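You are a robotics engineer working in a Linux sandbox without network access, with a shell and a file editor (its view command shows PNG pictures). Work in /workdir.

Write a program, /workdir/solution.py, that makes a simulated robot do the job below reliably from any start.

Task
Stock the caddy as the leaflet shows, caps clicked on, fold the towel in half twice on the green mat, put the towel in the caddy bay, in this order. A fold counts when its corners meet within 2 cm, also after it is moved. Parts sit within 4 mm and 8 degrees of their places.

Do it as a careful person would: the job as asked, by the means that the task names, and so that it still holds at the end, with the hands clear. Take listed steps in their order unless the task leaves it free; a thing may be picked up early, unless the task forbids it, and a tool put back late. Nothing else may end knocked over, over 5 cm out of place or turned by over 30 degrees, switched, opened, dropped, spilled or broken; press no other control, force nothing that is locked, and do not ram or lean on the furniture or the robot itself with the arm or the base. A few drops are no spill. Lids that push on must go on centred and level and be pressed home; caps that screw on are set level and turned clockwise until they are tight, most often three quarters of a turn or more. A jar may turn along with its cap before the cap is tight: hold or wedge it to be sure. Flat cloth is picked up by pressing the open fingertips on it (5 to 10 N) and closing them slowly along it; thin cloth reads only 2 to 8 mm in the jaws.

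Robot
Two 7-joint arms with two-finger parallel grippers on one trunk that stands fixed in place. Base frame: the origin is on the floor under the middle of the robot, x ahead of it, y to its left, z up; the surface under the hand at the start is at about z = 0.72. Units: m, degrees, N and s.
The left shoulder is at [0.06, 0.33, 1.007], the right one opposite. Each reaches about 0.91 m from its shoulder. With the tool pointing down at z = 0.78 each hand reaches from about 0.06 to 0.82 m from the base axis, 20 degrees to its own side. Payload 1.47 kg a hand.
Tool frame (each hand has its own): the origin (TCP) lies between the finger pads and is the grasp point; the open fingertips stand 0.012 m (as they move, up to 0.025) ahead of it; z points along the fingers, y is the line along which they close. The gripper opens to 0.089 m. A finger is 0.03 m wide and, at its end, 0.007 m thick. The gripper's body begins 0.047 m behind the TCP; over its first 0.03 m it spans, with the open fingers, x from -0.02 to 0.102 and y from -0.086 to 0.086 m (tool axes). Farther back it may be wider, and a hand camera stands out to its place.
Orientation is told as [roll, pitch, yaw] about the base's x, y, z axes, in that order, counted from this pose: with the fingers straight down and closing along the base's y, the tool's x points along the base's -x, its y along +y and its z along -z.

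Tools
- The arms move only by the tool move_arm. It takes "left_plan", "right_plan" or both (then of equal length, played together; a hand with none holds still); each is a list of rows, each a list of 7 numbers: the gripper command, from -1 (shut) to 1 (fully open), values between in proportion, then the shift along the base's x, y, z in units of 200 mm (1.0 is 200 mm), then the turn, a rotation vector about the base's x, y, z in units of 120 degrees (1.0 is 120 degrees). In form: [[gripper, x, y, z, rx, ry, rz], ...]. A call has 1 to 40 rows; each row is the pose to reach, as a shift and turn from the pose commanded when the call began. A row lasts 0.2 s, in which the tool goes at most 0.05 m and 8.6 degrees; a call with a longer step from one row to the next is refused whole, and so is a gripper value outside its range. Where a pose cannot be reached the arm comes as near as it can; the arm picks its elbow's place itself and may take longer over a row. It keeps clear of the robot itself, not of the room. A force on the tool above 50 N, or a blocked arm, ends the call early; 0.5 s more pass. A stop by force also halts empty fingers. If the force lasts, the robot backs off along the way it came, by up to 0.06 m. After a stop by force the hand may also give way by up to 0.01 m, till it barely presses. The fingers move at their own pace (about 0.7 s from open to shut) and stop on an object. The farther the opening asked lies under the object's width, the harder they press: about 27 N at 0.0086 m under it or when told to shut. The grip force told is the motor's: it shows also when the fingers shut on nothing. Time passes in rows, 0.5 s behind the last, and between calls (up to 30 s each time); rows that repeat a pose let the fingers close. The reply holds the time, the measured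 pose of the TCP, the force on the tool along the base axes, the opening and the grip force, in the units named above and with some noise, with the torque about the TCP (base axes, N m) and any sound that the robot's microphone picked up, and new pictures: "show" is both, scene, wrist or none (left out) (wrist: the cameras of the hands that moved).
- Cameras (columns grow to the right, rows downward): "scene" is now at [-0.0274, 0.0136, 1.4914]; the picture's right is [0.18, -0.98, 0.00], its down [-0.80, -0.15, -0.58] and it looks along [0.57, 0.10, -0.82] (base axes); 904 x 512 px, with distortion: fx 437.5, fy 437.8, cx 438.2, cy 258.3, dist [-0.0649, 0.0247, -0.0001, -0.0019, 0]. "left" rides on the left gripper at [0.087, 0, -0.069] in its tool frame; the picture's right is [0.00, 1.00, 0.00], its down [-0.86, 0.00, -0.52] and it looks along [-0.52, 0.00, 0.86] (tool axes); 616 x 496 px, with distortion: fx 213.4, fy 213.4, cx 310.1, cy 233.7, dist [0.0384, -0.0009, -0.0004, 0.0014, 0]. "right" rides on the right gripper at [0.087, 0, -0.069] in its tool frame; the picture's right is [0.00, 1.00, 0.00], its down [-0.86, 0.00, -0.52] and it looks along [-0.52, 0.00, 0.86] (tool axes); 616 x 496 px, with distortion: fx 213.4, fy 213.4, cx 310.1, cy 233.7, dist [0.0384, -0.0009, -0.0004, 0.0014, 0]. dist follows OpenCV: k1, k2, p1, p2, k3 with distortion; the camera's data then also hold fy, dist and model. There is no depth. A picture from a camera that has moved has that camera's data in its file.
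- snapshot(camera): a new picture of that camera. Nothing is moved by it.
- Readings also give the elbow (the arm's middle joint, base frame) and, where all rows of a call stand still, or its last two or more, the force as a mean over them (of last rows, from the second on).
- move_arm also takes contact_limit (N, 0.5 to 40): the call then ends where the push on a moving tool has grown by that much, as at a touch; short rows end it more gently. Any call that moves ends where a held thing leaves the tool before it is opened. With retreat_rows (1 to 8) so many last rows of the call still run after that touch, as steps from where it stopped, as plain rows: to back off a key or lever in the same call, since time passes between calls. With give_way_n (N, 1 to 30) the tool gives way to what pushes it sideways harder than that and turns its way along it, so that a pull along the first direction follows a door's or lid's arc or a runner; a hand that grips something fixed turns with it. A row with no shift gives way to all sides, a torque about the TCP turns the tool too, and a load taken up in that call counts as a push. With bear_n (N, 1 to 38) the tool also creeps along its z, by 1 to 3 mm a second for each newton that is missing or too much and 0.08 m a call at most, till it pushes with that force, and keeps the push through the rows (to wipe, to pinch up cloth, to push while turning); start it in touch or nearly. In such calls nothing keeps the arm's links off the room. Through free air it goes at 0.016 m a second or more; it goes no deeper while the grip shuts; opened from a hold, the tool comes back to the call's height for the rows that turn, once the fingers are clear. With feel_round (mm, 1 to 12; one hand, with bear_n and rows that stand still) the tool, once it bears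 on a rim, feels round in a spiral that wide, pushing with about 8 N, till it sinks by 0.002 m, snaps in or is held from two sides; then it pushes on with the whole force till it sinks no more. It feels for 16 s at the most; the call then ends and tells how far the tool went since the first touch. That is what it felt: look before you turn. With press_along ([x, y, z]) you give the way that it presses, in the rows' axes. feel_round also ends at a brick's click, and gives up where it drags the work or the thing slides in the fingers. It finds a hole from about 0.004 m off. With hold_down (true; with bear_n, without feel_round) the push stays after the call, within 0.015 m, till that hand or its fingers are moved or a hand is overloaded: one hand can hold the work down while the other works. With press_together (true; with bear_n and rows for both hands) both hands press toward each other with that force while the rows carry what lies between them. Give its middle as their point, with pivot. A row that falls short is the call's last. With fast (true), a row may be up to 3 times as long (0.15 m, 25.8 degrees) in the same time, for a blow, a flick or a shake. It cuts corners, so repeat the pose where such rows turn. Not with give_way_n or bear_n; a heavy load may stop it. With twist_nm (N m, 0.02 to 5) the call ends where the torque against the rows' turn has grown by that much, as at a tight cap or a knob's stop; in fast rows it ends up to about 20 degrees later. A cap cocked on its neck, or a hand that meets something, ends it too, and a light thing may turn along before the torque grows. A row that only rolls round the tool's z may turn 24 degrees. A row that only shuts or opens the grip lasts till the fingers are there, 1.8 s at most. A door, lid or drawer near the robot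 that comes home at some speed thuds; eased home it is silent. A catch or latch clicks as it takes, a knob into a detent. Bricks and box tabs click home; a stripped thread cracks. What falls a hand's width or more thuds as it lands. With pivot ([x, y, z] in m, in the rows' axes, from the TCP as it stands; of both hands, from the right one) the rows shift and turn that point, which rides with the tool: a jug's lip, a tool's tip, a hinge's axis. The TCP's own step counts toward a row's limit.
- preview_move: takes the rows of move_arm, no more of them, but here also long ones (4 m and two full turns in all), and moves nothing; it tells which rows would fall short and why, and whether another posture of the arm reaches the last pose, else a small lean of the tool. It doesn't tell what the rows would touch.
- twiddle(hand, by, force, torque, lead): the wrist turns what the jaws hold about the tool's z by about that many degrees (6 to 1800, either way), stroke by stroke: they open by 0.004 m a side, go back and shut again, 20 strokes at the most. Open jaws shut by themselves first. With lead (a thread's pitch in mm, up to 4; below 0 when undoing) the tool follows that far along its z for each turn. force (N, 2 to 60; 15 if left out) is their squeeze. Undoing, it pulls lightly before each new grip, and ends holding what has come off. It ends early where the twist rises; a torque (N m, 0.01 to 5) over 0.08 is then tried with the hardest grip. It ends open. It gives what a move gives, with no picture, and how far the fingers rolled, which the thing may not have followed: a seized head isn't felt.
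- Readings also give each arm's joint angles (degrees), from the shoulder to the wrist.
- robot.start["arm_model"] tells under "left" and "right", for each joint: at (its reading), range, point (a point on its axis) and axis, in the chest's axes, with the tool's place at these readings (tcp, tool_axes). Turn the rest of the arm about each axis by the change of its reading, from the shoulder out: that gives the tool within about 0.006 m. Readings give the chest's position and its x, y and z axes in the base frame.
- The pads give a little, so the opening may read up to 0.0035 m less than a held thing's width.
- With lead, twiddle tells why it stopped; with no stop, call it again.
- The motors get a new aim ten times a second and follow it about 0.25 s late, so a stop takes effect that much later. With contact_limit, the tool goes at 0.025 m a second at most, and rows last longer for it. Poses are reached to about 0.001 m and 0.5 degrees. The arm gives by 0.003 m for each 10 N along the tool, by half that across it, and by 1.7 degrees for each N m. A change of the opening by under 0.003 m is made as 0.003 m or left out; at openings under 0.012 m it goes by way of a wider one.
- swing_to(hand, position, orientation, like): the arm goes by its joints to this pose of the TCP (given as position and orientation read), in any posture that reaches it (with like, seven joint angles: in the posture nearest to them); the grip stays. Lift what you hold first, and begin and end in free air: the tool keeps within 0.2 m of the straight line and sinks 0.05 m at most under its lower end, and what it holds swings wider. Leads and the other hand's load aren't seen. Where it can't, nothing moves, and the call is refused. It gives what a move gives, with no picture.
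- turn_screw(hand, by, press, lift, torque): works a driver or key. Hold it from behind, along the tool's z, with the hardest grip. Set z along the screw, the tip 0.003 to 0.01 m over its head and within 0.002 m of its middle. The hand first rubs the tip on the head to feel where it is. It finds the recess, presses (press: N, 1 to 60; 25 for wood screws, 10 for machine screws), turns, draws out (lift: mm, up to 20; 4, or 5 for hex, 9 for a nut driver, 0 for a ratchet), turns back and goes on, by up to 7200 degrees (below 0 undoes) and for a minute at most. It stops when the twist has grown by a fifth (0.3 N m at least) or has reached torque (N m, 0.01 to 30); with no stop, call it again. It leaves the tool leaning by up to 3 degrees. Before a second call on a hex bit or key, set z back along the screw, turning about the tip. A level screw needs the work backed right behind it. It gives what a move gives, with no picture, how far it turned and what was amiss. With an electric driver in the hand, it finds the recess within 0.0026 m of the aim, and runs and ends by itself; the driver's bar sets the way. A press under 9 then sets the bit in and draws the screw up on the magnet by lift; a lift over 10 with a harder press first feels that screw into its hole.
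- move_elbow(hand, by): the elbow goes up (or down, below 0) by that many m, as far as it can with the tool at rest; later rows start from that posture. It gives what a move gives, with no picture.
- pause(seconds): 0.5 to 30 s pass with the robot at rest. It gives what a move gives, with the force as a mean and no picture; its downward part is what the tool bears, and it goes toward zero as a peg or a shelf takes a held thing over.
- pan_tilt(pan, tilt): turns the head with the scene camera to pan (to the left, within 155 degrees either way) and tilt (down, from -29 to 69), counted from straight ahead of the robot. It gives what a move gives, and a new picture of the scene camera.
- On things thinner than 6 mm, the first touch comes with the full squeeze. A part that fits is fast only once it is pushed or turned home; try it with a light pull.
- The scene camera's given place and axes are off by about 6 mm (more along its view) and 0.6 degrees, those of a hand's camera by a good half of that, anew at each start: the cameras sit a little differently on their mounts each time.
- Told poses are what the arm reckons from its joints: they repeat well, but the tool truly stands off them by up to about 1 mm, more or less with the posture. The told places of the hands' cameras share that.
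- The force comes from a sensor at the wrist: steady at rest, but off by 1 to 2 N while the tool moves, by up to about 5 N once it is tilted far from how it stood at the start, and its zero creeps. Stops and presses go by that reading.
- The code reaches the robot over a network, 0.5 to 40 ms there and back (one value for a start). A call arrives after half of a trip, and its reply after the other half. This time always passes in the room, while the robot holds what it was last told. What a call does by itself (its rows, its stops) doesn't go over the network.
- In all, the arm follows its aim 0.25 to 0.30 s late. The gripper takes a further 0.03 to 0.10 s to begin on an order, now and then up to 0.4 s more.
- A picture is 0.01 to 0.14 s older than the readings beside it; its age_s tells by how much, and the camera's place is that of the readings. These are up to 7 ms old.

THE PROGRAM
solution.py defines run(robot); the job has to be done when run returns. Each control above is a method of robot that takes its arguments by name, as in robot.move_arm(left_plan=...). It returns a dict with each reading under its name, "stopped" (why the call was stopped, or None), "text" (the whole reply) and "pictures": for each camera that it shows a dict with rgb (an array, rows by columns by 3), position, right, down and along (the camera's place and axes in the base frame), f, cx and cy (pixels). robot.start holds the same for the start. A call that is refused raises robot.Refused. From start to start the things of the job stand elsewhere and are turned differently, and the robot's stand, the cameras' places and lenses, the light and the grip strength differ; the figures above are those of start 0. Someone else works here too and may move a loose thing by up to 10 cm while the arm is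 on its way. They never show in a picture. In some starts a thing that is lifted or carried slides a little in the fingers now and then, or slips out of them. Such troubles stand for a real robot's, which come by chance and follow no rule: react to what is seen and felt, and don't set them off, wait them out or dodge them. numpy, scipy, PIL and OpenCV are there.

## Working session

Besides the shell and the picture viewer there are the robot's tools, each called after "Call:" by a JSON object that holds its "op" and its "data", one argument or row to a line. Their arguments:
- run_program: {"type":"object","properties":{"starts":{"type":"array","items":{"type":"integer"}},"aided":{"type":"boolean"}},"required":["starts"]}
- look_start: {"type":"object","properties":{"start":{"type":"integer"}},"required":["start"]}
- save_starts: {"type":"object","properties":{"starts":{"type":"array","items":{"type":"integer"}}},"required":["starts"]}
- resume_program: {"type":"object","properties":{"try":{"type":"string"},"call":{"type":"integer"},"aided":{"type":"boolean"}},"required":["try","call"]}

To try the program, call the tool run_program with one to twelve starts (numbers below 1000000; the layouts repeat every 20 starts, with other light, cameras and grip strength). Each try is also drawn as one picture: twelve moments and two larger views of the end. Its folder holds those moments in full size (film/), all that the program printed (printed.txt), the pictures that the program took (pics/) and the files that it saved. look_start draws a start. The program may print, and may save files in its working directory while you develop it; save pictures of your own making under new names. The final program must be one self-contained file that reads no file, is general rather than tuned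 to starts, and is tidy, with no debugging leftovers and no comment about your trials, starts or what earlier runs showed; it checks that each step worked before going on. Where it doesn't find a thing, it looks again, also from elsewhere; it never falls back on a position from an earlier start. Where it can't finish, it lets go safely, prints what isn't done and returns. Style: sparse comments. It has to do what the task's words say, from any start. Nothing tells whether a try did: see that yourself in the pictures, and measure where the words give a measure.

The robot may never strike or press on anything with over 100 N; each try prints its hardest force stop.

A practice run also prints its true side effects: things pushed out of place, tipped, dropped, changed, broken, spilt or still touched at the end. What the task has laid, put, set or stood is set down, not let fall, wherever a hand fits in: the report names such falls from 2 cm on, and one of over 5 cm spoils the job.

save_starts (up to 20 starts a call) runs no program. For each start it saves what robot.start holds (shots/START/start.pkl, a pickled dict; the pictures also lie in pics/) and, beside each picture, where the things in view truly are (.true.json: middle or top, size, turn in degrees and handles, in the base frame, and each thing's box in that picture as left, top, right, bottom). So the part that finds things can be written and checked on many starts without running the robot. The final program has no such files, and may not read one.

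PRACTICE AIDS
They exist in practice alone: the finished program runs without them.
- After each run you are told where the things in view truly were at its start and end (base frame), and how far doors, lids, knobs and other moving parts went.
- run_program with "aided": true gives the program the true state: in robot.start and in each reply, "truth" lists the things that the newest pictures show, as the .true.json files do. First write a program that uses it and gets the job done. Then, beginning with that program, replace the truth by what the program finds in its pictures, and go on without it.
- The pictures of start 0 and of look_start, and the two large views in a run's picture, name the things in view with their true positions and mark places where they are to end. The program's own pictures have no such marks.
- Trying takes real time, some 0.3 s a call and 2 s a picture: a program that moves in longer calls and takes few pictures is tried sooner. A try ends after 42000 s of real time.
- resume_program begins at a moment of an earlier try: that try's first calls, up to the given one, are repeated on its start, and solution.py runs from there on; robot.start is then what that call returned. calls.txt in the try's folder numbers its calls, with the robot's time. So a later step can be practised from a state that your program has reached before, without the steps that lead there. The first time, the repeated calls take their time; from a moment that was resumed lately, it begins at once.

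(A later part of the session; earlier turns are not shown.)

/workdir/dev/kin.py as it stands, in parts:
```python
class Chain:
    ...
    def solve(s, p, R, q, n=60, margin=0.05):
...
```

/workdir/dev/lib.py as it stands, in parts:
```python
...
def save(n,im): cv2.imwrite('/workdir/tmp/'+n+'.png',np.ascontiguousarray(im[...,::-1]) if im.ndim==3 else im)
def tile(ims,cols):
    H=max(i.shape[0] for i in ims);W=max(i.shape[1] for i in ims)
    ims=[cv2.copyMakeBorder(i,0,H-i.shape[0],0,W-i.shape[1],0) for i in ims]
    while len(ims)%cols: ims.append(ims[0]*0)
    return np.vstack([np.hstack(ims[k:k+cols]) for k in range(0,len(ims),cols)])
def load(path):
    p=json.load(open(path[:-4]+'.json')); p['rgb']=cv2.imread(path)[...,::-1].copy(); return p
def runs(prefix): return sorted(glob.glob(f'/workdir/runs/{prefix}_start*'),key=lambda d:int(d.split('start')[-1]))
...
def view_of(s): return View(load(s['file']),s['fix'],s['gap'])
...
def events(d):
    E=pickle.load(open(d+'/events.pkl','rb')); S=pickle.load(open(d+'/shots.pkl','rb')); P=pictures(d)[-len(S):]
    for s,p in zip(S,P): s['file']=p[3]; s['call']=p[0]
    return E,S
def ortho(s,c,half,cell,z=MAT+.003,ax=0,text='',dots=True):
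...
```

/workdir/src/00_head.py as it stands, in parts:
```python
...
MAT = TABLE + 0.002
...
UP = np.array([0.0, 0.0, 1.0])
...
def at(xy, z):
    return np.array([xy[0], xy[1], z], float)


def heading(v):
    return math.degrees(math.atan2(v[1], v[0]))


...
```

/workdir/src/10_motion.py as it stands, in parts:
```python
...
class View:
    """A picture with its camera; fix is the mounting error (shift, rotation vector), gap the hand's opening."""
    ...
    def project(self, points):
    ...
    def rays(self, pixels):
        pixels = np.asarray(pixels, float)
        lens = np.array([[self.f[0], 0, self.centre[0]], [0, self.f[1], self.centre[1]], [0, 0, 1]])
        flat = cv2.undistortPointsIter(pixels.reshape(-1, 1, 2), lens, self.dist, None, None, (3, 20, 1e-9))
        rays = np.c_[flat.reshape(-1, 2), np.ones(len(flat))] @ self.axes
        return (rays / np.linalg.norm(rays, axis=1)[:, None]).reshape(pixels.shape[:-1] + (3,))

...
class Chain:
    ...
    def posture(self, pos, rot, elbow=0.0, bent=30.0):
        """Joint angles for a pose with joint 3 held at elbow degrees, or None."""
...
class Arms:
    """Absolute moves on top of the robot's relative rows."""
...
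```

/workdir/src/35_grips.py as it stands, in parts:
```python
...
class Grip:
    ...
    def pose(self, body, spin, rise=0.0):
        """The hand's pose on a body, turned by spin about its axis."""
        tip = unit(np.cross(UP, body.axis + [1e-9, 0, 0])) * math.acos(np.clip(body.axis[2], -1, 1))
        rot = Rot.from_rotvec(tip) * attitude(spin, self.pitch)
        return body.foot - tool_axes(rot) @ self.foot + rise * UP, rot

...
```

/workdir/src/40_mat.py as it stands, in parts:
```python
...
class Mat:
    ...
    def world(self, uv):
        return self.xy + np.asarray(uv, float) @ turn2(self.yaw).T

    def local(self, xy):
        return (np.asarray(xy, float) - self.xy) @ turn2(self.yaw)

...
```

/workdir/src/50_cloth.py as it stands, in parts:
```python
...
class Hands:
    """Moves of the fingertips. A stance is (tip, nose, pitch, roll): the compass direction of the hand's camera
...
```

```bash
cd /workdir; cat dev/res44.py; cat dev/mock5.py; cat dev/lib.py; sed -n 1,60p dev/e51.py; ls runs | tail -40 | tr '\n' ' '
```

```text
RES = {590.8: {'start': 260, 'call': 348, 'mat': [0.5598, 0.3495, -0.3004, 0.4574, 0.3979], 'caddy': [0.6389, -0.041, -0.2202], 'fix': {'left': [0.0001, -0.0031, -0.001, 0.0057, -0.0023, -0.0041], 'right': [0.0014, 0.0015, -0.0059, 0.0029, 0.0076, -0.0052], 'scene': [-0.0043, -0.0008, 0.0112, 0.0029, -0.0085, -0.0014]}, 'K': [0.5143, 0.5204], 'quad': [[0.3592, 0.4332], [0.4281, 0.3064], [0.5835, 0.3933], [0.5157, 0.5177]], 'order': [2, 1, 0, 3]}, 659.1: {'start': 263, 'call': 377, 'mat': [0.561, 0.25, 0.1089, 0.4584, 0.3984], 'caddy': [0.6423, -0.1954, -3.424], 'fix': {'left': [-0.0004, -0.0018, 0.0015, 0.0012, 0.0022, 0.0027], 'right': [0.0007, 0.0029, 0.0049, 0.0053, 0.0014, 0.0017], 'scene': [0.0042, 0.0012, 0.0114, 0.0084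, 0.0026, -0.0053]}, 'K': [0.5045, 0.4282], 'quad': [[0.3536, 0.3257], [0.4338, 0.2039], [0.5862, 0.2977], [0.5075, 0.4181]], 'order': [1, 2, 3, 0]}, 645.2: {'start': 264, 'call': 383, 'mat': [0.6093, 0.3006, -0.2311, 0.4589, 0.3997], 'caddy': [0.7117, -0.1067, 0.1458], 'fix': {'left': [0.0007, 0.0023, 0.0016, 0.0026, 0.0039, -0.0065], 'right': [-0.0039, 0.001, 0.0021, 0.0007, -0.0055, -0.0033], 'scene': [-0.0036, -0.0001, -0.0006, 0.0083, 0.0001, -0.0065]}, 'K': [0.5454, 0.477], 'quad': [[0.3944, 0.3756], [0.4766, 0.2575], [0.6286, 0.3569], [0.5431, 0.4698]], 'order': [1, 2, 3, 0]}, 637.0: {'start': 268, 'call': 366, 'mat': [0.5603, 0.2504, -0.2157, 0.4614, 0.4015], 'caddy': [0.6373, -0.1639, 2.4968], 'fix': {'left': [0.0048, 0.0001, -0.0009, 0.0047, 0.0059, 0.0009], 'right': [0.0017, -0.0, 0.0, -0.0007, -0.0018, -0.0071], 'scene': [0.0015, -0.0006, -0.0134, -0.002, -0.0005, -0.0027]}, 'K': [0.5023, 0.4279], 'quad': [[0.3542, 0.3292], [0.4318, 0.2051], [0.5824, 0.2993], [0.5056, 0.4202]], 'order': [1, 2, 3, 0]}, 652.9: {'start': 271, 'call': 380, 'mat': [0.5596, 0.1999, 0.0951, 0.4593, 0.4], 'caddy': [0.647, -0.2074, -1.6371], 'fix': {'left': [-0.0005, 0.0005, -0.007, -0.0016, 0.0001, 0.004], 'right': [-0.002, -0.0001, -0.0002, -0.0041, -0.003, 0.002], 'scene': [0.0122, -0.0, 0.0027, 0.0001, 0.005, 0.008]}, 'K': [0.503, 0.3732], 'quad': [[0.3518, 0.2766], [0.4276, 0.1552], [0.5844, 0.2495], [0.5035, 0.374]], 'order': [1, 2, 3, 0]}, 645.0: {'start': 273, 'call': 388, 'mat': [0.5603, 0.2501, 0.0749, 0.4598, 0.3998], 'caddy': [0.6334, -0.1457, 355.8598], 'fix': {'left': [0.0031, 0.0025, -0.0019, 0.0049, 0.0031, -0.0006], 'right': [0.0019, 0.0027, 0.0018, 0.0009, -0.0016, 0.0023], 'scene': [-0.003, 0.0081, -0.0018, -0.0036, -0.0024, 0.0016]}, 'K': [0.5052, 0.4225], 'quad':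 [[0.3601, 0.335], [0.429, 0.2157], [0.5814, 0.2895], [0.5011, 0.4136]], 'order': [1, 2, 3, 0]}, 587.9: {'start': 277, 'call': 340, 'mat': [0.5605, 0.0995, -0.1384, 0.4609, 0.4006], 'caddy': [0.645, -0.3076, 1.4396], 'fix': {'left': [0.001, 0.0002, 0.0007, 0.002, -0.0014, 0.0119], 'right': [-0.0006, 0.0006, -0.0047, -0.0023, 0.0037, -0.0009], 'scene': [0.0028, 0.0002, -0.0044, 0.0002, -0.0052, -0.0042]}, 'K': [0.5017, 0.2717], 'quad': [[0.3512, 0.2047], [0.4055, 0.0666], [0.5649, 0.144], [0.4985, 0.2655]], 'order': [1, 2, 3, 0]}}
EVENTS = []
def rec(tag, **values):
    EVENTS.append(dict(tag=tag, t=TRUE.get('now'), c=own(), towel=TRUE.get('towel'), shot=len(SHOTS) - 1, **values))
    pickle.dump(EVENTS, open('events.pkl', 'wb'))
def mark(T, tag, cam='right', **values):
    a = T.arms
    for one in (HANDS if cam == 'both' else [cam]): a.look(one)
    tips = [T.hands.tip(h) for h in HANDS]
    rec(tag, o=[a.opening(h) for h in HANDS], tips=tips, **values)
    c = own()[T.order]; D = 1000 * np.linalg.norm(c[:, None] - c[None], axis=2); d = c - tips[0]
    d = np.c_[d[:, :2] @ turn2(T.hands.bearing['left'][0] - 90), d[:, 2]] * 1000
    print(f"{tag:9s} max {D.max():.0f}", '|'.join(' '.join('%.0f' % v for v in r) for r in d), 'o', *(round(1000 * a.opening(h), 1) for h in HANDS), 'g', *(a.reply[h + '_grip_force'] for h in HANDS))
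def resume_packet(robot):
    a = resumed(robot); H = hands_resumed(a); H.parked = {'right'}
    R = RES[min(RES, key=lambda t: abs(t - robot.start['time_s']))]
    a.fix.update({k: np.array(v) for k, v in R['fix'].items()})
    caddy = Caddy(*R['caddy'])
    T = Towel(a, H, caddy, stocked(caddy)); T.mat = Mat(*R['mat']); T.folds = 2; T.order = R['order']
    T.quad, T.K, T.start = Quad(np.array(R['quad']), None), np.array(R['K']), R['start']
    return a, H, T
def guarded(f):
    def run(robot):
        try: f(robot)
        except Exception:
            print(traceback.format_exc()[-600:]); print('CRASH')
    return run
# crash test of a packet resume experiment
import sys,os,pickle,json,glob,re,numpy as np,cv2
src=open('/workdir/dev/harness.py').read()
os.makedirs('/workdir/tmp/mock',exist_ok=True); os.chdir('/workdir/tmp/mock'); open('log.txt','w')
exec(open('/workdir/solution.py').read())
S=pickle.load(open('/workdir/shots/2/start.pkl','rb'))
exec(src[src.index('class Robot'):src.index('def rect')])
exec(src[src.index('from scipy.spatial import cKD'):].split('\n')[0]); exec(src[src.index('WHERE={}'):src.index("STEPS=globals")])
t,R0=[(t,v) for t,v in RES.items() if v['start']==int(sys.argv[1])][0]
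class R(Robot):
    def snapshot(s,camera): return {'pictures':{camera:S['pictures'][camera]},'truth':[dict(name='towel',own_corners=[[*R0['K'],.723]]*4,lies_open=.3,top_z=.74)]}
    def pause(s,seconds): return s.r
r=R(); A=Arms(r); H=Hands(A)
for h in HANDS: H.park(h)
H.enter('left',*over(np.array(R0['K'])-CAMERA*toward(75),.05,75,0)[:3])
r.r['time_s']=t; r.start=r.r; r.rows=[]
run(r); m=Mat(*R0['mat']); caddy=Caddy(*R0['caddy']); show(0,'all',judge(A,r.rows,stocked(caddy),caddy),r.r['time_s']-t)
import glob,pickle,json,sys,os,time,re
for _f in sorted(glob.glob('/workdir/src/[0-8]*.py')): exec(compile(open(_f).read(),_f,'exec'))
def save(n,im): cv2.imwrite('/workdir/tmp/'+n+'.png',np.ascontiguousarray(im[...,::-1]) if im.ndim==3 else im)
def tile(ims,cols):
    H=max(i.shape[0] for i in ims);W=max(i.shape[1] for i in ims)
    ims=[cv2.copyMakeBorder(i,0,H-i.shape[0],0,W-i.shape[1],0) for i in ims]
    while len(ims)%cols: ims.append(ims[0]*0)
    return np.vstack([np.hstack(ims[k:k+cols]) for k in range(0,len(ims),cols)])
def load(path):
    p=json.load(open(path[:-4]+'.json')); p['rgb']=cv2.imread(path)[...,::-1].copy(); return p
def runs(prefix): return sorted(glob.glob(f'/workdir/runs/{prefix}_start*'),key=lambda d:int(d.split('start')[-1]))
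NAMES={'air duster can':'can','wipes pot':'pot','blue spray bottle':'blue bottle','green spray bottle':'green bottle','swab tube':'swab tube','keyboard brush':'brush','label remover bottle':'remover','blue spray cap':'blue cap','green spray cap':'green cap','red spray cap':'red cap','teal pot lid':'lid'}
def shots(d):
    S=pickle.load(open(d+'/shots.pkl','rb')); P=[f for f in sorted(glob.glob(d+'/pics/*.png')) if not os.path.basename(f).startswith('000_')]
    for s,f in zip(S,P): s['file']=f; s['T']={NAMES.get(n,n):t for n,t in s['truth'].items()}
    return S
def view_of(s): return View(load(s['file']),s['fix'],s['gap'])
def pictures(d):
    """(call, time, camera, file) of each snapshot of a run"""
    calls=[l.split() for l in open(d+'/calls.txt') if l[0].isdigit()]
    fs=sorted((f for f in glob.glob(d+'/pics/*.png') if not os.path.basename(f).startswith('000_')),key=lambda f:int(os.path.basename(f).split('_')[0]))
    snaps=[c for c in calls if c[3]=='snapshot'][-len(fs):]
    return [(int(c[0]),float(c[1]),f.split('_')[-1][:-4],f) for c,f in zip(snaps,fs)]
def events(d):
    E=pickle.load(open(d+'/events.pkl','rb')); S=pickle.load(open(d+'/shots.pkl','rb')); P=pictures(d)[-len(S):]
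    for s,p in zip(S,P): s['file']=p[3]; s['call']=p[0]
    return E,S
def ortho(s,c,half,cell,z=MAT+.003,ax=0,text='',dots=True):
    v=view_of(s); c=np.array(c[:2]); g=lifted(c+level_grid((0,0),half,cell,0)[...,:2]@turn2(ax).T,z)[::-1,::-1]
    im=v.sample(v.rgb,g).copy(); t=s['truth'].get('towel')
    def px(q):
        u=(v.on_level(v.project(q),z)[:2]-c)@turn2(ax); return int((half-u[1])/cell),int((half-u[0])/cell)
    if t and dots:
        for q,col in zip(np.array(t['own_corners']),[(255,0,0),(0,0,255),(255,0,255),(0,0,0)]): cv2.circle(im,px(q),2,col,-1)
    cv2.putText(im,text,(2,12),0,.42,(255,255,255),1); ortho.px=px
    return im

import random
RNG = random.Random(os.urandom(4))
KINDS = [0, 15, 30, 'yoke']
def plies(T, hand, tag, ref, axis, floor, **more):
    T.arms.look(hand); c = own()
    rec('plies', what=tag, ref=ref, axis=axis, **more)
    if c is None: return 0
    p = c[[TRUE['low'][0], *TRUE['top'], TRUE['low'][1]]]; A = turn2(axis) * [1, -1]
    mm = lambda v: (1000 * np.array(v)).round().astype(int).tolist()
    q = (p[:, :2] - ref) @ A
    log('   PLY %-9s a' % tag, mm(q[:, 0]), 'b', mm(q[:, 1]), 'z', mm(p[:, 2] - floor), 'max', mm(spatial.distance.pdist(p).max()), 'top', mm(TRUE['towel']['top_z'] - floor), more or '')
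    return spatial.distance.pdist(p).max()

def nudge(self, hand, corner, outward, side, nose, depth, kind, floor, room=0.006):
    slant, gap, ahead = (-11, 0.03, -0.015) if kind == 'yoke' else (kind, 0, 0.007 * toward(kind)[0])
    roll, out = slant * np.sign(wrap(outward - nose)), at(toward(outward), 0)
    start = at(corner - 0.009 * toward(side), floor) + (room + ahead) * out
    self.go({hand: [(at(self.hands.tip(hand), floor + 0.055),), (start + 0.055 * UP, nose, 0, roll), (start + 0.04 * UP,)]}, gap=gap)
    self.go({hand: [(start + 0.009 * UP,)]}, step=0.015)
    self.go({hand: [(start - 0.003 * UP,)]}, step=0.002, contact_limit=2)
    tip, f0 = self.hands.tip(hand), self.arms.force(hand)
    end = at(start, tip[2] - 0.0005) - (depth + room) * out
    self.go({hand: [(end,), (end,)]}, step=0.004)
    info = dict(z=round(1000 * float(tip[2] - floor), 1), f=[round(float(f0[2]), 1), round(float(self.arms.force(hand)[2]), 1)], tilt=round(math.degrees(np.linalg.norm(split(self.arms.aim[hand][1])[0]))))
    self.arms.look(hand); c = own()
    if c is not None: info['in'] = (1000 * ((c[[TRUE['low'][0], *TRUE['top'], TRUE['low'][1]], :2] - corner) @ out[:2])).round().astype(int).tolist()
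    self.go({hand: [(end + 0.008 * out + 0.002 * UP,), (end + 0.01 * out + 0.02 * UP,), (end + 0.01 * out + 0.05 * UP,)]}, step=0.015)
    return info

def round_of(self, hand, guess, axis, kind, floor, ref=None, bay=False, depth=0.018):
    (corner,), (top,) = self.sight({hand: (guess, axis - 45, axis - 90)})
    ref = corner if ref is None else ref
    a, b = toward(axis), toward(axis - 90)
    mm = lambda v: (1000 * np.array(v)).round().astype(int).tolist()
    if plies(self, hand, 'before', ref, axis, floor, corner=mm([(corner - ref) @ a, (corner - ref) @ b]), top=mm([(top - ref) @ a, (top - ref) @ b])) > 0.07: return None, ref
    if bay:
        corner = corner - b * max(0, abs((self.caddy.local(corner) - BAY)[1]) - 0.089)
    info = nudge(self, hand, corner, axis, axis - 90, axis - 90, depth, kind, floor)
    plies(self, hand, f'a {kind}', ref, axis, floor, **info)
    corner = corner - depth * a
    if not bay:
        info = nudge(self, hand, corner, axis - 90, axis, axis - 180, 0.012, kind, floor)
        plies(self, hand, f'b {kind}', ref, axis, floor, **info)
        corner = corner - 0.012 * b
    self.press({hand: (at(corner - 0.008 * a - 0.013 * b, floor + 0.004), axis - 90, 0, 0)}, 8)
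    plies(self, hand, 'pat', ref, axis, floor)
    return corner, ref

def _square(self, quad):
    corner, ref = round_of(self, 'left', quad.corners[3], quad.axis, RNG.choice(KINDS), MAT)
    if corner is None: return None
    (corner,), (top,) = self.sight({'left': (corner, quad.axis - 45, quad.axis - 90)})
    rec('square', corner=corner, top=top, axis=quad.axis)
    # gather along the undisturbed edge
    a, b = toward(quad.axis), toward(quad.axis - 90)
    return corner + 0.5 * ((ref - corner) @ a * a + (ref - corner) @ b * b)
Towel.square_up = _square

def _in_bay(self, outline):
044_start261 044_start262 044_start263 044_start264 044_start265 044_start266 044_start267 044_start268 044_start271 044_start273 044_start277 045_start268 046_start277 047_start268 048_start277 049_start17 050_start280 050_start281 050_start282 050_start283 050_start284 050_start285 050_start286 050_start287 050_start288 050_start290 050_start291 050_start297 051_start300 051_start302 051_start303 051_start305 051_start306 051_start311 051_start312 051_start313 051_start314 051_start315 051_start316 051_start319 
```

```bash
cd /workdir; cat src/35_grips.py; sed -n 1,40p src/20_caddy.py; cat dev/harness.py; python3 - <<'E'
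import json
t=json.load(open('shots/8/pics/000_scene.true.json'))
print(json.dumps(t)[:2500])
E
```

```text
# ---------------------------------------------------------------- choosing grips

SPINS = np.arange(-345, 15, 15)
# Heights over a part's foot at which the fingers may end, best first.
GRIPS = {'can': (0.09, 0.102), 'pot': (0.04, 0.052), 'blue bottle': (0.042, 0.056), 'green bottle': (0.042, 0.056),
         'remover': (0.037, 0.042), 'swab tube': (0.042, 0.058), 'brush': (0.038, 0.058), 'lid': (0.003,),
         'red cap': (0.005, 0.013), 'blue cap': (0.005, 0.013), 'green cap': (0.005, 0.013)}


def finger_reach(gap):
    return math.sqrt(0.05 ** 2 - ((gap - 0.02) / 2) ** 2) - 0.0245


def tool_axes(rot):
    return rot.as_matrix() @ TOOL_AT_REST


def hand_points(gap):
    """Points on the surface of a hand, in tool axes: (fingers, everything else)."""
    tip = finger_reach(gap)
    fingers = [(x, side * (gap / 2 + thick), tip - back) for side in (-1, 1) for x in np.linspace(-0.015, 0.015, 5)
               for back, thick in ((0, 0), (0, 0.007), (0.01, 0.013), (0.02, 0.013), (0.032, 0.013), (0.045, 0.013))]
    elbow = [np.interp(gap, (0, 0.026, 0.05, 0.066, 0.089), values) for values in
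             ((0.052, 0.063, 0.074, 0.08, 0.088), (-0.04, -0.047, -0.053, -0.06, -0.071))]
    link = [*np.linspace((gap / 2 + 0.013, tip - 0.03), elbow, 7), *np.linspace(elbow, (0.051, -0.1), 4)[1:]]
    rest = [(x, side * y, z) for y, z in link for side in (-1, 1) for x in (-0.007, 0.007)]
    rest += [(x, y, -0.047) for x in np.linspace(-0.022, 0.022, 5) for y in np.linspace(-0.051, 0.051, 9)]
    rest += [(side * np.interp(-z, (0.047, 0.11), (0.022, 0.036)), y, z) for side in (-1, 1)
             for y in np.linspace(-0.051, 0.051, 7) for z in np.arange(-0.062, -0.16, -0.015)]
    rest += [(*(0.045 * toward(a)), z) for a in range(0, 360, 30) for z in np.arange(-0.17, -0.27, -0.02)]
    rest += [(x, y, z) for x, z in ((0.05, -0.085), (0.065, -0.08), (0.078, -0.074), (0.09, -0.068), (0.1, -0.068),
                                    (0.111, -0.075), (0.111, -0.09), (0.1, -0.105)) for y in (-0.017, 0, 0.017)]
    return np.array(fingers), np.array(rest)


def room_for(points, bodies, caddy):
    """Least distance of each set of points from the bodies, the caddy and the leaflet that stands behind it."""
    uv = caddy.local(points[..., :2])
    outside = np.linalg.norm(np.maximum(np.abs(uv) - CADDY_HALF, 0), axis=-1)
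    inside = np.clip((BAY_HALF - np.abs(uv - BAY)).min(-1), 0, np.maximum(points[..., 2] - CADDY_FLOOR, 0) * 5)
    room = np.hypot(outside + inside, np.maximum(points[..., 2] - CADDY_TOP, 0) * 2)
    room = np.minimum(room, np.minimum(caddy.xy[0] + 0.2 - points[..., 0], (points[..., 2] - TABLE) * 5))
    middle = points.reshape(-1, 3).mean(0)
    for body in bodies:
        if np.linalg.norm(body.foot[:2] - middle[:2]) < 0.33:
            room = np.minimum(room, body_distance(points, body))
    return room.min(-1)


def spins_on(body):
    """The hand's turns about a part's axis that are worth trying; on a lying part the fingers stay about level."""
    if abs(body.axis[2]) > 0.9:
        return SPINS
    return (heading(body.axis) + np.add.outer([0, 180], [0, -10, 10, -19, 19]).ravel()) % 360 - 360


class Grip:
    """How a part is held: at a pitch to the fingers, which end at a height over its foot and reach depth past its axis."""

    def __init__(self, name, pitch, low, depth=0.012):
        c, s = toward(pitch)
        self.name, self.pitch, self.width = name, pitch, 2 * SHAPES[name].radius
        self.axis = np.array([s, 0, -c])
        height = low + 0.015 * abs(s) + depth * abs(c)
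        if abs(pitch) > 60:
            height = SHAPES[name].height - height if abs(pitch) > 100 else SHAPES[name].height * 0.45
        self.foot = np.array([0, 0, finger_reach(self.width) - depth]) - height * self.axis

    def body(self, pos, rot):
        return Body(self.name, pos + tool_axes(rot) @ self.foot, tool_axes(rot) @ self.axis)

    def points(self):
        """Points on the held part, in tool axes."""
        shape, across = SHAPES[self.name], np.array([[0, 1, 0], np.cross(self.axis, [0, 1, 0])])
        return np.array([self.foot + z * self.axis + shape.radius * toward(angle) @ across
                         for z in np.linspace(0, shape.height, 7) for angle in range(0, 360, 30)])

    def pose(self, body, spin, rise=0.0):
        """The hand's pose on a body, turned by spin about its axis."""
        tip = unit(np.cross(UP, body.axis + [1e-9, 0, 0])) * math.acos(np.clip(body.axis[2], -1, 1))
        rot = Rot.from_rotvec(tip) * attitude(spin, self.pitch)
        return body.foot - tool_axes(rot) @ self.foot + rise * UP, rot

    def rooms(self, body, play, bodies, caddy):
        """The hand's clearance at each spin, with the fingers open by play a side."""
        fingers, rest = hand_points(self.width + 2 * play)
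        poses = [(pos, tool_axes(rot)) for pos, rot in (self.pose(body, spin) for spin in spins_on(body))]
        rooms = np.zeros(len(poses))
        usable = [k for k, (_, axes) in enumerate(poses) if axes[2, 2] < -0.45]
        if usable and body_distance(rest, Body(self.name, self.foot, self.axis)).min() > 0.004:
            points = np.array([poses[k][0] + np.vstack([fingers, rest]) @ poses[k][1].T for k in usable])
            rooms[usable] = room_for(points, bodies, caddy)
        return rooms

# ---------------------------------------------------------------- the caddy

# Caddy axes: u toward the row of large holes, v toward the bay. Holes as (u, v, radius), after the leaflet.
HOLES = {
    'can': (0.072, -0.0693, 0.0277), 'pot': (0.072, -0.1395, 0.0267),
    'blue bottle': (0.0, -0.0693, 0.0207), 'green bottle': (0.0, -0.1395, 0.0207),
    'swab tube': (-0.0701, -0.0571, 0.0155), 'brush': (-0.0701, -0.1032, 0.0135), 'remover': (-0.0701, -0.1493, 0.0155),
}
CADDY_HALF = np.array([0.116, 0.175])
CADDY_TOP = TABLE + 0.036
CADDY_FLOOR = TABLE + 0.005
PLATE = np.array([0.0, -0.104])
BAY = np.array([0.0, 0.070])
BAY_HALF = np.array([0.111, 0.1])


class Caddy:
    def __init__(self, x, y, yaw):
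        self.xy, self.yaw = np.array([x, y], float), float(yaw)

    def world(self, uv):
        return self.xy + np.asarray(uv, float) @ turn2(self.yaw).T

    def local(self, xy):
        return (np.asarray(xy, float) - self.xy) @ turn2(self.yaw)

    def hole(self, name):
        return self.world(HOLES[name][:2])

    def ground(self, xy):
        """The height of what a thing at these places rests on."""
        uv = self.local(xy)
        sunk = (np.abs(uv - BAY) < BAY_HALF).all(-1)
        around = np.where(xy[..., 1] > self.xy[1] + 0.21, MAT, TABLE)
        return np.where((np.abs(uv) > CADDY_HALF).any(-1), around, np.where(sunk, CADDY_FLOOR, CADDY_TOP))


def lifted(xy, z):
    return np.concatenate([xy, np.broadcast_to(z, xy.shape[:-1])[..., None]], -1)
# kinematic clearances of the towel steps in all layouts: harness.py [NAME=value ...] [layouts]
import sys; sys.path.insert(0,'/workdir/dev')
exec(open('/workdir/dev/lib.py').read())
from scipy.spatial import cKDTree
top_corner=lambda v,c,o,k: c-0.012*toward(o+30)
for n in 'log corners spread_of folded brief rec mark'.split(): globals()[n]=lambda *a,**k: None
nearest=lambda p:''
import time
args=[a for a in sys.argv[1:] if '=' not in a]
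for a in sys.argv[1:]:
    if '=' in a: exec(a)
L=pickle.load(open('/workdir/tmp/layouts.pkl','rb'))
S=pickle.load(open('/workdir/shots/0/start.pkl','rb'))
class Robot:
    class Refused(Exception): pass
    def __init__(s): s.start=S; s.r=dict(S,stopped=None,time_s=0); s.rows=[]; s.taut=None
    def state(s): return {h:(np.array(s.r[h+'_position']),Rot.from_euler('xyz',s.r[h+'_orientation'],degrees=True),s.r[h+'_opening']) for h in HANDS}
    def snapshot(s,camera): return {'pictures':{camera:S['pictures'][camera]}}
    def swing_to(s,hand,position,orientation,like=None):
        s.r=dict(s.r,text=''); s.r[hand+'_position']=position; s.r[hand+'_orientation']=orientation; s.rows.append(s.state()); s.r['time_s']+=3; return s.r
    def move_arm(s,**kw):
        s0=s.state(); n=max(len(kw.get(h+'_plan',[])) for h in HANDS); s.r=dict(s.r,text='',stopped=None); s.r['time_s']+=0.5+0.2*n
        for h in HANDS:
            if h+'_plan' in kw:
                P=np.array(kw[h+'_plan']); assert 1<=len(P)<=40 and np.abs(P[:,0]).max()<=1
                Q=np.vstack([np.zeros(7),P]); assert np.linalg.norm(np.diff(Q[:,1:4],axis=0),axis=1).max()<=0.25001
                R=Rot.from_rotvec(np.radians(Q[:,4:]*120)); assert np.degrees((R[1:]*R[:-1].inv()).magnitude()).max()<=8.6
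        for i in range(n):
            for h in HANDS:
                if h+'_plan' in kw:
                    p=np.array(kw[h+'_plan'][i])
                    s.r[h+'_position']=(s0[h][0]+p[1:4]*0.2).tolist()
                    s.r[h+'_orientation']=(Rot.from_rotvec(np.radians(p[4:]*120))*s0[h][1]).as_euler('xyz',degrees=True).tolist()
                    s.r[h+'_opening']=max(0.003,(p[0]+1)/2*0.089)
            if i%2==0 or i==n-1: s.rows.append(s.state())
            if 'contact_limit' in kw and 'left_plan' in kw and 'right_plan' in kw and s.taut:
                st=s.state(); tips=[st[h][0]-st[h][1].apply(UP)*TIP for h in HANDS]
                if np.linalg.norm(tips[0]-tips[1])>s.taut[0]: s.taut.pop(0); s.r['stopped']='x'; break
        return s.r
def rect(c,size,yaw):
    g=level_grid((0,0),np.array(size)/2,0.002,0)[...,:2].reshape(-1,2)
    return Outline(np.array(c)+g@turn2(yaw).T,0.002,np.array([0,0,.77]))
def wedge(tip,nose):
    return rect(tip+0.05*2**.5*toward(nose),(.1,.1),nose+45)
WHERE={}
def judge(A,rows,bodies,caddy):
    WHERE.clear()
    worst=dict(hand=1,arm=1,part=1,caddy=1,j7=0,j4=180,ik=0,j6=0,tiltl=0,tiltr=0)
    for st in rows:
        sk,cl={},{}
        for h,(pos,rot,gap) in st.items():
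            j=A.chain[h].posture(pos,rot,0,bent=10)
            cl[h]=pos+np.vstack(hand_points(gap))@tool_axes(rot).T
            worst['tilt'+h[0]]=max(worst['tilt'+h[0]],math.degrees(np.linalg.norm(split(rot)[0])))
            if j is None: worst['ik']+=1; WHERE['ik']=h[0]+str(((pos-at(m.xy,MAT))*100).round().astype(int).tolist()); continue
            p=A.chain[h].forward(np.radians(j))[2]; pts=[p[0],p[3],p[4],p[6],pos+rot.apply(UP)*0.12]
            sk[h]=np.vstack([np.linspace(a,b,10) for a,b in zip(pts,pts[1:])])
            worst['j7']=max(worst['j7'],abs(j[6])); worst['j4']=min(worst['j4'],j[3]); worst['j6']=max(worst['j6'],abs(j[5]-40))
            full=cl[h]; tip=pos-rot.apply(UP)*TIP-at(m.xy,MAT); tag=h[0]+str((tip*100).round().astype(int).tolist()).replace(' ','')
            v=min(*(body_distance(full,b).min() for b in bodies),*(body_distance(sk[h][:31],b).min()-0.06 for b in bodies))
            if v<worst['part']: worst['part']=v; WHERE['part']=tag
            uv=caddy.local(full[:,:2]); outside=np.linalg.norm(np.maximum(np.abs(uv)-CADDY_HALF,0),axis=-1); inside=np.clip((BAY_HALF-np.abs(uv-BAY)).min(-1),0,1)
            v=np.hypot(outside+inside,np.maximum(full[:,2]-CADDY_TOP,0)).min()
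            if v<worst['caddy']: worst['caddy']=v; WHERE['caddy']=tag
        v=cKDTree(cl['left']).query(cl['right'])[0].min()
        if v<worst['hand']: worst['hand']=v; WHERE['hand']=tag
        if len(sk)==2: worst['arm']=min(worst['arm'],cKDTree(sk['left']).query(sk['right'])[0].min())
    return worst
def show(k,name,w,t):
    print(f"{k:2d} {name:7s} t{t:3.0f}",' '.join(f"{n} {v*1000:4.0f}" for n,v in w.items() if n in('hand','arm','part','caddy')),' '.join(f"{n} {v:3.0f}" for n,v in w.items() if n not in('hand','arm','part','caddy')),*(f'{n}@{v}' for n,v in WHERE.items() if n=='ik' or w[n]<0.03))
STEPS=globals().get('STEPS','open,once,align,twice,carry').split(',')
for k in [int(a) for a in args] or (0,2,6,9,10,14,17):
    r=Robot(); A=Arms(r); H=Hands(A); caddy=Caddy(*L[k]['caddy'])
    s=Stocker.__new__(Stocker); s.caddy,s.bodies=caddy,{}
    for n in ORDER: s.bodies[n]=s.seat(n)
    bodies=list(s.bodies.values())
    T=Towel(A,H,caddy,bodies); m=T.mat=Mat(*L[k]['mat'],0,.46,.40); T.unmoved=lambda o:None
    for h in HANDS: H.park(h)
    T.half,T.short,T.force,T.top,T.low=.1795,.052,5,[0,1],[2,3]
    def towel_in(view,centre,half,cell,z=0):
        if half==0.045: return wedge(centre,LAST)
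        if half==0.07:
            o=rect(centre,(.05,.05),0); o.corner=lambda outward,w:centre; return o
        if half==0.04: return rect(FLAT,(.36,.3),SPREAD)
        return QUEUE.pop(0)()
    def scoop(hand,tip,skew=0):
        globals()['LAST']=tip[1]; Towel.scoop(T,hand,tip,skew)
    T.scoop=scoop
    def apex():
        c=(H.tip('right')[:2]+H.tip('left')[:2])/2+.21*toward(DIAGONAL+90)
        return Outline(np.vstack([wedge(c+s*.04*toward(DIAGONAL),DIAGONAL-90-5*s).points for s in (-1,1)]),.002,np.array([0,0,.77]))
    tail=lambda:wedge(m.world([-.225,-.2])+.1*toward(42),42)
    def whole(hand,outline,inwards):
        sc=[0.05*(hand=='left'),0.05*(hand=='right')]
        globals()['seam']=lambda *a: sc.pop(0)
        T.scoop('left',T.loose_tip(outline)); T.opposite_corners(); T.short_edge(); T.lay_out()
    FLAT=m.world([-.165,.045])+.15*toward(SPREAD)
    sc=m.world(globals().get('STRIP',[-0.06,0.005]))
    packet=rect(sc+.075*toward(CREASE),(.15,.18),CREASE)
    def carry(f):
        q=packet.quad(CREASE,0); T.lowest=q.corners[3]; T.square_up(q); T.hang=lambda:0; T.carry(q,q.corners[3]); T.withdraw(); T.lies_in_bay(rect(caddy.world(BAY),(.15,.18),0))
    def al(): T.even_up(rect(sc,(.3,.18),CREASE).quad(CREASE,0))
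    def out(outline,inwards):
        T.pluck(outline,inwards); print('   ',np.round(H.bearing['left'])); T.trail(); T.let_go(['left'])
    for name,taut,queue,f in (('open',[.43,.25],[tail]*3+[apex],lambda:whole('right',rect(m.world([-.03,0.03]),(.2,.2),30),range(-120,121,15))),
        ('openl',[.43,.25],[tail]*3+[apex],lambda:whole('left',packet,[CREASE-225])),
        ('bay',[],[tail],lambda:out(rect(caddy.world(BAY),(.15,.18),0),-45)),
        ('once',[.26],[],lambda:T.fold_once(rect(FLAT,(.36,.3),SPREAD).quad(SPREAD,0))),
        ('twice',[],[],lambda:T.fold_twice(rect(sc,(.3,.18),CREASE).quad(CREASE,0))),
        ('align',[],[],al),('carry',[],[],lambda:carry(0))):
        if name not in STEPS: continue
        r.rows=[]; r.taut=taut; QUEUE=queue; t0=r.r['time_s']
        try: f(); T.withdraw()
        except Missed as e: print('MISSED',e); T.holding=set(); T.withdraw()
        show(k,name,judge(A,r.rows,bodies,caddy),r.r['time_s']-t0)
{"time_s": 0.0, "things": [{"name": "cleaning caddy", "centre": [0.638, -0.165, 0.738], "size": [0.35, 0.232, 0.036], "yaw": -88.0, "tilt": 0, "foot_top_z": [0.72, 0.756], "box": [457, 178, 607, 261]}, {"name": "air duster can", "centre": [0.377, 0.002, 0.8], "size": [0.052, 0.052, 0.161], "yaw": 124.0, "tilt": 0, "foot_top_z": [0.72, 0.881], "box": [443, 264, 471, 316]}, {"name": "wipes pot", "centre": [0.443, -0.32, 0.761], "size": [0.05, 0.05, 0.082], "yaw": -26.0, "tilt": 0, "foot_top_z": [0.72, 0.802], "box": [586, 263, 620, 300]}, {"name": "blue spray bottle", "centre": [0.433, -0.203, 0.772], "size": [0.038, 0.038, 0.104], "yaw": 13.0, "tilt": 0, "foot_top_z": [0.72, 0.824], "box": [538, 263, 563, 299]}, {"name": "green spray bottle", "centre": [0.388, -0.142, 0.772], "size": [0.038, 0.038, 0.104], "yaw": -102.0, "tilt": 0, "foot_top_z":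 [0.72, 0.824], "box": [512, 280, 536, 315]}, {"name": "swab tube", "centre": [0.328, -0.196, 0.759], "size": [0.029, 0.029, 0.078], "yaw": 0.0, "tilt": 0, "foot_top_z": [0.72, 0.798], "box": [540, 311, 563, 339]}, {"name": "keyboard brush", "centre": [0.343, -0.383, 0.76], "size": [0.026, 0.026, 0.08], "yaw": -32.0, "tilt": 0, "foot_top_z": [0.72, 0.8], "box": [627, 312, 654, 339]}, {"name": "label remover bottle", "centre": [0.464, -0.116, 0.757], "size": [0.028, 0.028, 0.075], "yaw": -108.0, "tilt": 0, "foot_top_z": [0.72, 0.795], "box": [502, 256, 518, 282]}, {"name": "blue spray cap", "centre": [0.468, -0.065, 0.733], "size": [0.027, 0.027, 0.027], "yaw": -107.0, "tilt": 0, "foot_top_z": [0.72, 0.747], "box": [481, 264, 493, 279]}, {"name": "green spray cap", "centre": [0.326, -0.141, 0.733], "size": [0.027, 0.027, 0.027], "yaw": -110.0, "tilt": 0, "foot_top_z": [0.72, 0.747], "box": [514, 321, 529, 339]}, {"name": "red spray cap", "centre": [0.469, 0.011, 0.733], "size": [0.027, 0.027, 0.027], "yaw": -165.0, "tilt": 0, "foot_top_z": [0.72, 0.747], "box": [449, 261, 459, 268]}, {"name": "teal pot lid", "centre": [0.35, -0.312, 0.728], "size": [0.05, 0.05, 0.017], "yaw": -27.0, "tilt": 0, "foot_top_z": [0.72, 0.737], "box": [587, 315, 613, 339]}, {"name": "towel", "centre": [0.502, 0.231, 0.74], "corners": [[0.588, 0.265, 0.736], [0.354, 0.28, 0.723], [0.39, 0.207, 0.723], [0.549, 0.127, 0.723]], "top_z": 0.779, "own_corners": [[0.535, 0.274, 0.723], [0.56, 0.139, 0.723], [0.549, 0.127, 0.723], [0.354, 0.28, 0.723]], "lies_open": 0.31, "box": [324, 217, 410, 305]}, {"name": "green mat", "top": [0.56, 0.25, 0.722]
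```

```bash
cd /workdir/dev; python3 - <<'E'
exec(open('lib.py').read())
d='/workdir/runs/044_start268'
print(os.listdir(d), os.listdir(d+'/film'))
print(json.dumps(json.load(open('/workdir/shots/8/pics/000_scene.true.json'))['things'][-3:]))
ims=[cv2.resize(load(f'/workdir/shots/{k}/pics/000_scene.png')['rgb'],None,fx=.75,fy=.75) for k in (0,6,8,17)]
save('a',tile(ims,2))
E
```

```text
['events.pkl', 'log.txt', 'film', 'calls.txt', 'solution.py', 'printed.txt', 'shots.pkl', 'pics', 'film.png', 'states.pkl'] ['03_113s.png', '08_533s.png', '02_69s.png', '10_644s.png', '05_245s.png', '11_687s.png', '04_172s.png', '00_0s.png', '07_428s.png', '06_336s.png', '09_573s.png', '01_32s.png']
[{"name": "towel", "centre": [0.502, 0.231, 0.74], "corners": [[0.588, 0.265, 0.736], [0.354, 0.28, 0.723], [0.39, 0.207, 0.723], [0.549, 0.127, 0.723]], "top_z": 0.779, "own_corners": [[0.535, 0.274, 0.723], [0.56, 0.139, 0.723], [0.549, 0.127, 0.723], [0.354, 0.28, 0.723]], "lies_open": 0.31, "box": [324, 217, 410, 305]}, {"name": "green mat", "top": [0.56, 0.25, 0.722], "size": [0.396, 0.456], "yaw": -90.0}, {"name": "caddy bay", "top": [0.635, -0.095, 0.725], "size": [0.2, 0.222], "yaw": -88.0}]
```

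View /workdir/tmp/a.png

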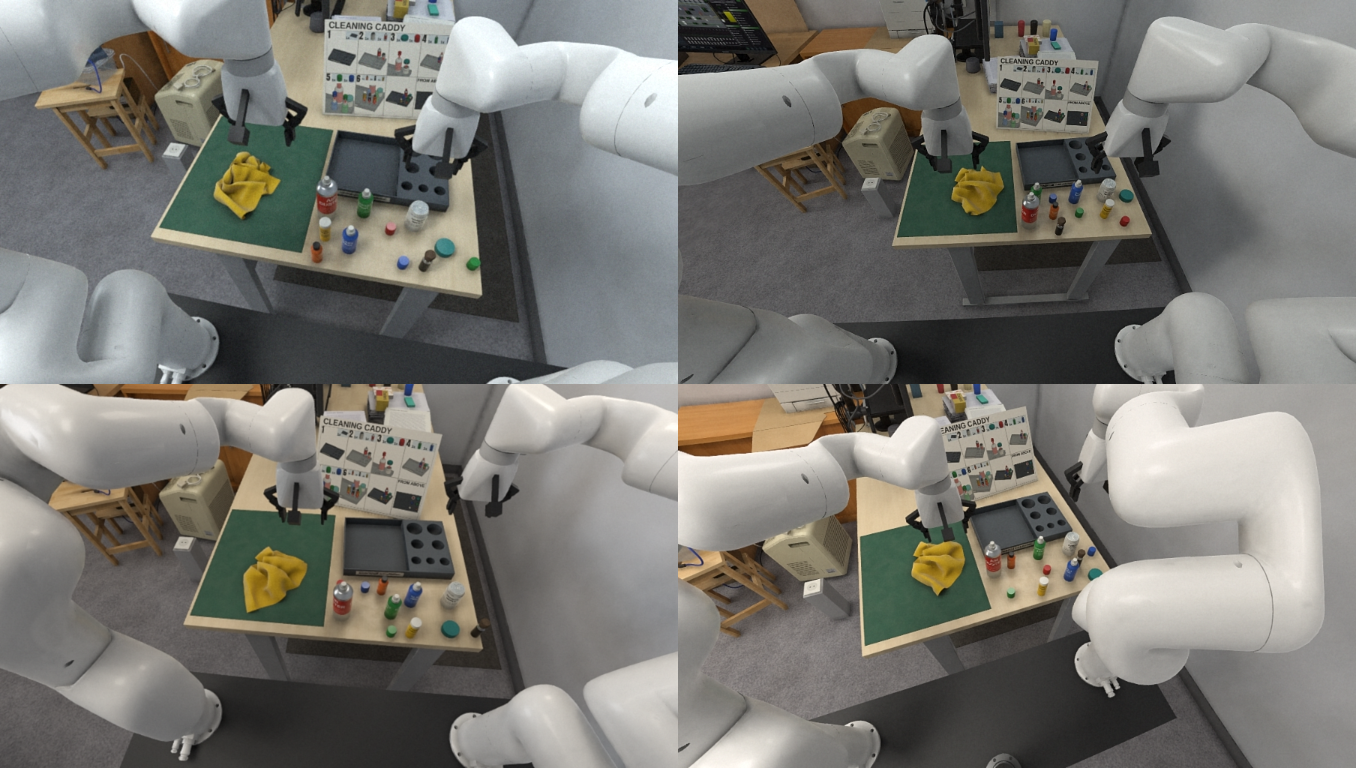

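```bash
cd /workdir/dev; python3 - <<'E'
exec(open('lib.py').read())
def mat(k):
    T=json.load(open(f'/workdir/shots/{k}/pics/000_scene.true.json'))['things']
    return np.array([t for t in T if t['name']=='green mat'][0]['top'])
pix={0:(174,151),6:(871-678,183),8:(184,544-384),17:(813-678,587-384)}
A=np.zeros((3,3));b=np.zeros(3)
for k,p in pix.items():
    v=View(load(f'/workdir/shots/{k}/pics/000_scene.png')); r=v.rays(np.array([p])/.75)[0]; o=v.pos-at(mat(k),0)
    M=np.eye(3)-np.outer(r,r); A+=M; b+=M@o
x=np.linalg.solve(A,b); print('post top rel mat',x)
for k,p in pix.items():
    v=View(load(f'/workdir/shots/{k}/pics/000_scene.png')); print(k,v.project(x+at(mat(k),0))*.75,p)
# hand camera views of the left edge
ims=[]
for d in runs('044')[:11]:
    try: E,S=events(d)
    except Exception as e: continue
    st=pickle.load(open(d+'/states.pkl','rb'))[0]; m=Mat(*st['mat'])
    best=[s for s in S if s['camera']=='left' and abs(m.local(view_of(s).pos[:2])[1]-.19)<.04 and view_of(s).pos[2]<.9][:1]
    for s in best: ims.append(ortho(s,m.world([-.06,.2]),.07,.0005,MAT,m.yaw,d[-3:],False))
    if len(ims)>=8: break
save('a',tile(ims,4))
E
```

```text
post top rel mat [0.33906316 0.57825399 0.36357876]
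0 [174.52944037 146.55414048] (174, 151)
6 [193.05084675 181.66771966] (193, 183)
8 [182.74743856 161.94749608] (184, 160)
17 [137.36066791 206.21568769] (135, 203)
```

View /workdir/tmp/a.png

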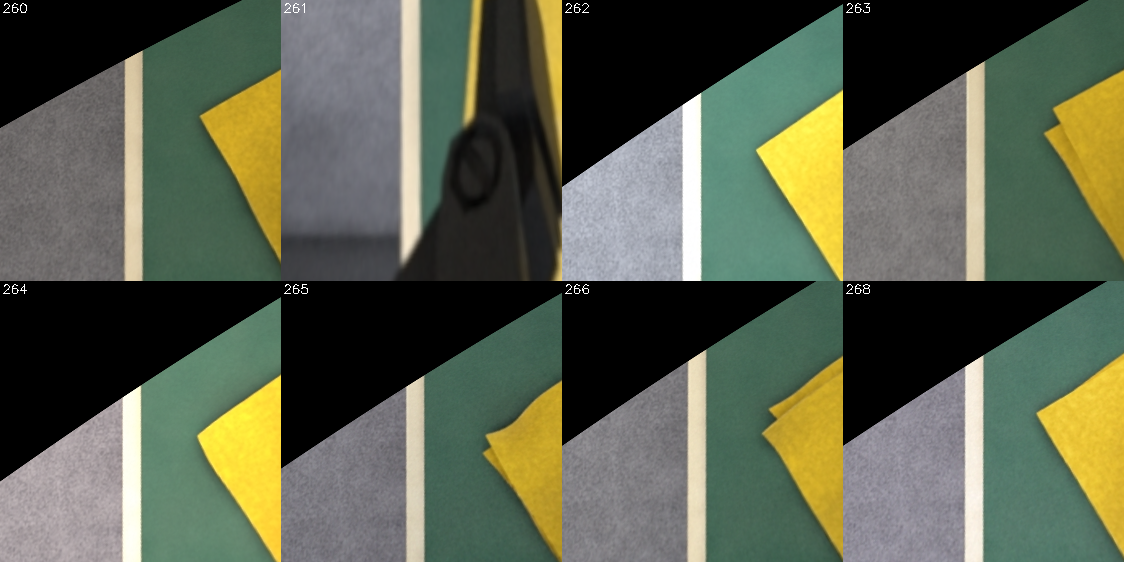

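```bash
cd /workdir/dev
cat > t61.py <<'E'
exec(open('lib.py').read())
L=pickle.load(open('/workdir/tmp/layouts.pkl','rb')); S=pickle.load(open('/workdir/shots/0/start.pkl','rb'))
class R: start=S
A=Arms(R); H=Hands(A); C=A.chain['left']
print(np.degrees(C.low),np.degrees(C.high))
for k in (0,1,2,6,10,17):
    m=np.array(L[k]['mat'])
    for nose,sg in ((0,-1),(15,-1),(-180,1)):
      out=[]
      for roll in (0,45,80,90):
        tip=at(m+(-.105,.2125),.724)
        pos,rot=H.pose('left',tip,nose,0,sg*roll); f=-rot.apply(UP)
        j=C.posture(pos,rot,0,bent=10)
        out.append(f"{roll}: h{heading(f):.0f} t{math.degrees(math.asin(-f[2])):.0f} "+('None' if j is None else str(j.round().astype(int).tolist()).replace(' ','')))
      print(k,nose,' | '.join(out))
E
python3 t61.py
```

```text
[-175. -116. -175.   -3. -175.  -95. -175.] [175. 118. 175. 181. 175. 178. 175.]
0 0 0: h-180 t90 [-30,21,0,131,0,28,-30] | 45: h-90 t45 [-46,45,0,96,30,77,-63] | 80: h-90 t10 [-54,80,0,51,41,119,-60] | 90: h-89 t1 [-56,95,0,31,50,131,-52]
0 15 0: h-180 t90 [-30,21,0,131,0,28,-15] | 45: h-75 t45 [-49,39,0,106,39,69,-60] | 80: h-75 t10 [-58,68,0,76,48,105,-63] | 90: h-75 t0 [-59,78,0,65,52,115,-62]
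0 -180 0: h-180 t90 [-31,21,0,131,0,28,150] | 45: h-90 t45 [-46,45,0,96,30,77,117] | 80: h-90 t10 [-54,80,0,51,41,119,120] | 90: h-89 t1 [-56,95,0,31,50,131,128]
1 0 0: h-180 t90 [-22,24,0,126,0,30,-22] | 45: h-90 t45 [-39,45,0,95,35,75,-59] | 80: h-90 t10 [-47,78,0,56,47,113,-58] | 90: h-90 t0 [-49,92,0,37,54,125,-51]
1 15 0: h-180 t90 [-22,24,0,126,0,30,-7] | 45: h-75 t45 [-41,39,0,107,44,66,-56] | 80: h-75 t10 [-51,66,0,80,54,100,-63] | 90: h-75 t0 [-52,75,0,71,58,110,-62]
1 -180 0: h-180 t90 [-22,24,0,126,0,30,158] | 45: h-90 t45 [-39,45,0,95,35,75,121] | 80: h-90 t10 [-47,78,0,57,47,113,122] | 90: h-90 t0 [-49,92,0,37,54,125,129]
2 0 0: h-180 t90 [-19,15,0,140,0,24,-19] | 45: h-90 t45 [-37,35,0,114,37,68,-64] | 80: h-90 t10 [-47,64,0,84,44,103,-68] | 90: h-90 t0 [-48,73,0,74,47,113,-67]
2 15 0: h-180 t90 [-19,15,0,140,0,24,-4] | 45: h-75 t45 [-39,30,0,123,48,60,-62] | 80: h-75 t10 [-51,57,0,100,53,94,-71] | 90: h-75 t0 [-52,65,0,92,55,104,-72]
2 -180 0: h-180 t90 [-19,15,0,140,0,24,161] | 45: h-90 t45 [-37,35,0,114,37,68,116] | 80: h-90 t10 [-47,64,0,84,44,103,112] | 90: h-90 t0 [-48,73,0,74,47,113,113]
6 0 0: h-180 t90 [-4,26,0,123,0,31,-4] | 45: h-90 t45 [-22,40,0,106,47,64,-54] | 80: h-90 t10 [-32,66,0,81,57,98,-62] | 90: h-90 t0 [-34,75,0,72,61,108,-61]
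6 15 0: h-180 t90 [-4,26,0,123,0,31,11] | 45: h-75 t45 [-22,34,0,116,59,55,-53] | 80: h-75 t10 [-34,57,0,99,69,88,-67] | 90: h-75 t0 [-36,65,0,92,71,98,-69]
6 -180 0: h-180 t90 None | 45: h-90 t45 [-22,40,0,106,47,64,126] | 80: h-90 t10 [-32,66,0,81,57,98,118] | 90: h-90 t0 [-34,75,0,72,61,108,119]
10 0 0: h-180 t90 [-20,30,0,115,0,35,-20] | 45: h-90 t45 [-36,52,0,83,36,78,-54] | 80: h-87 t12 [-45,83,0,45,52,113,-51] | 90: h-83 t4 [-47,87,0,45,58,115,-51]
10 15 0: h-180 t90 [-20,30,0,115,0,35,-5] | 45: h-75 t45 [-38,45,0,97,45,67,-51] | 80: h-75 t10 [-47,72,0,69,58,101,-57] | 90: h-75 t0 [-49,82,0,58,63,111,-55]
10 -180 0: h-180 t90 [-20,30,0,115,0,35,160] | 45: h-90 t45 [-36,52,0,83,36,78,126] | 80: h-87 t12 [-45,83,0,45,52,113,129] | 90: h-83 t4 [-47,87,0,45,58,115,129]
17 0 0: h-180 t90 [3,13,0,145,0,23,3] | 45: h-90 t45 [-19,26,0,131,53,56,-63] | 80: h-90 t10 [-32,52,0,110,56,90,-75] | 90: h-90 t0 [-34,61,0,102,57,99,-76]
17 15 0: h-180 t90 [3,13,0,145,0,23,18] | 45: h-75 t45 [-19,21,0,139,68,50,-64] | 80: h-75 t10 [-35,47,0,122,68,84,-80] | 90: h-75 t0 [-38,56,0,116,68,93,-82]
17 -180 0: h-180 t90 None | 45: h-90 t45 [-19,26,0,131,53,56,117] | 80: h-90 t10 [-32,52,0,110,56,90,105] | 90: h-90 t0 [-34,61,0,102,57,99,104]
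```

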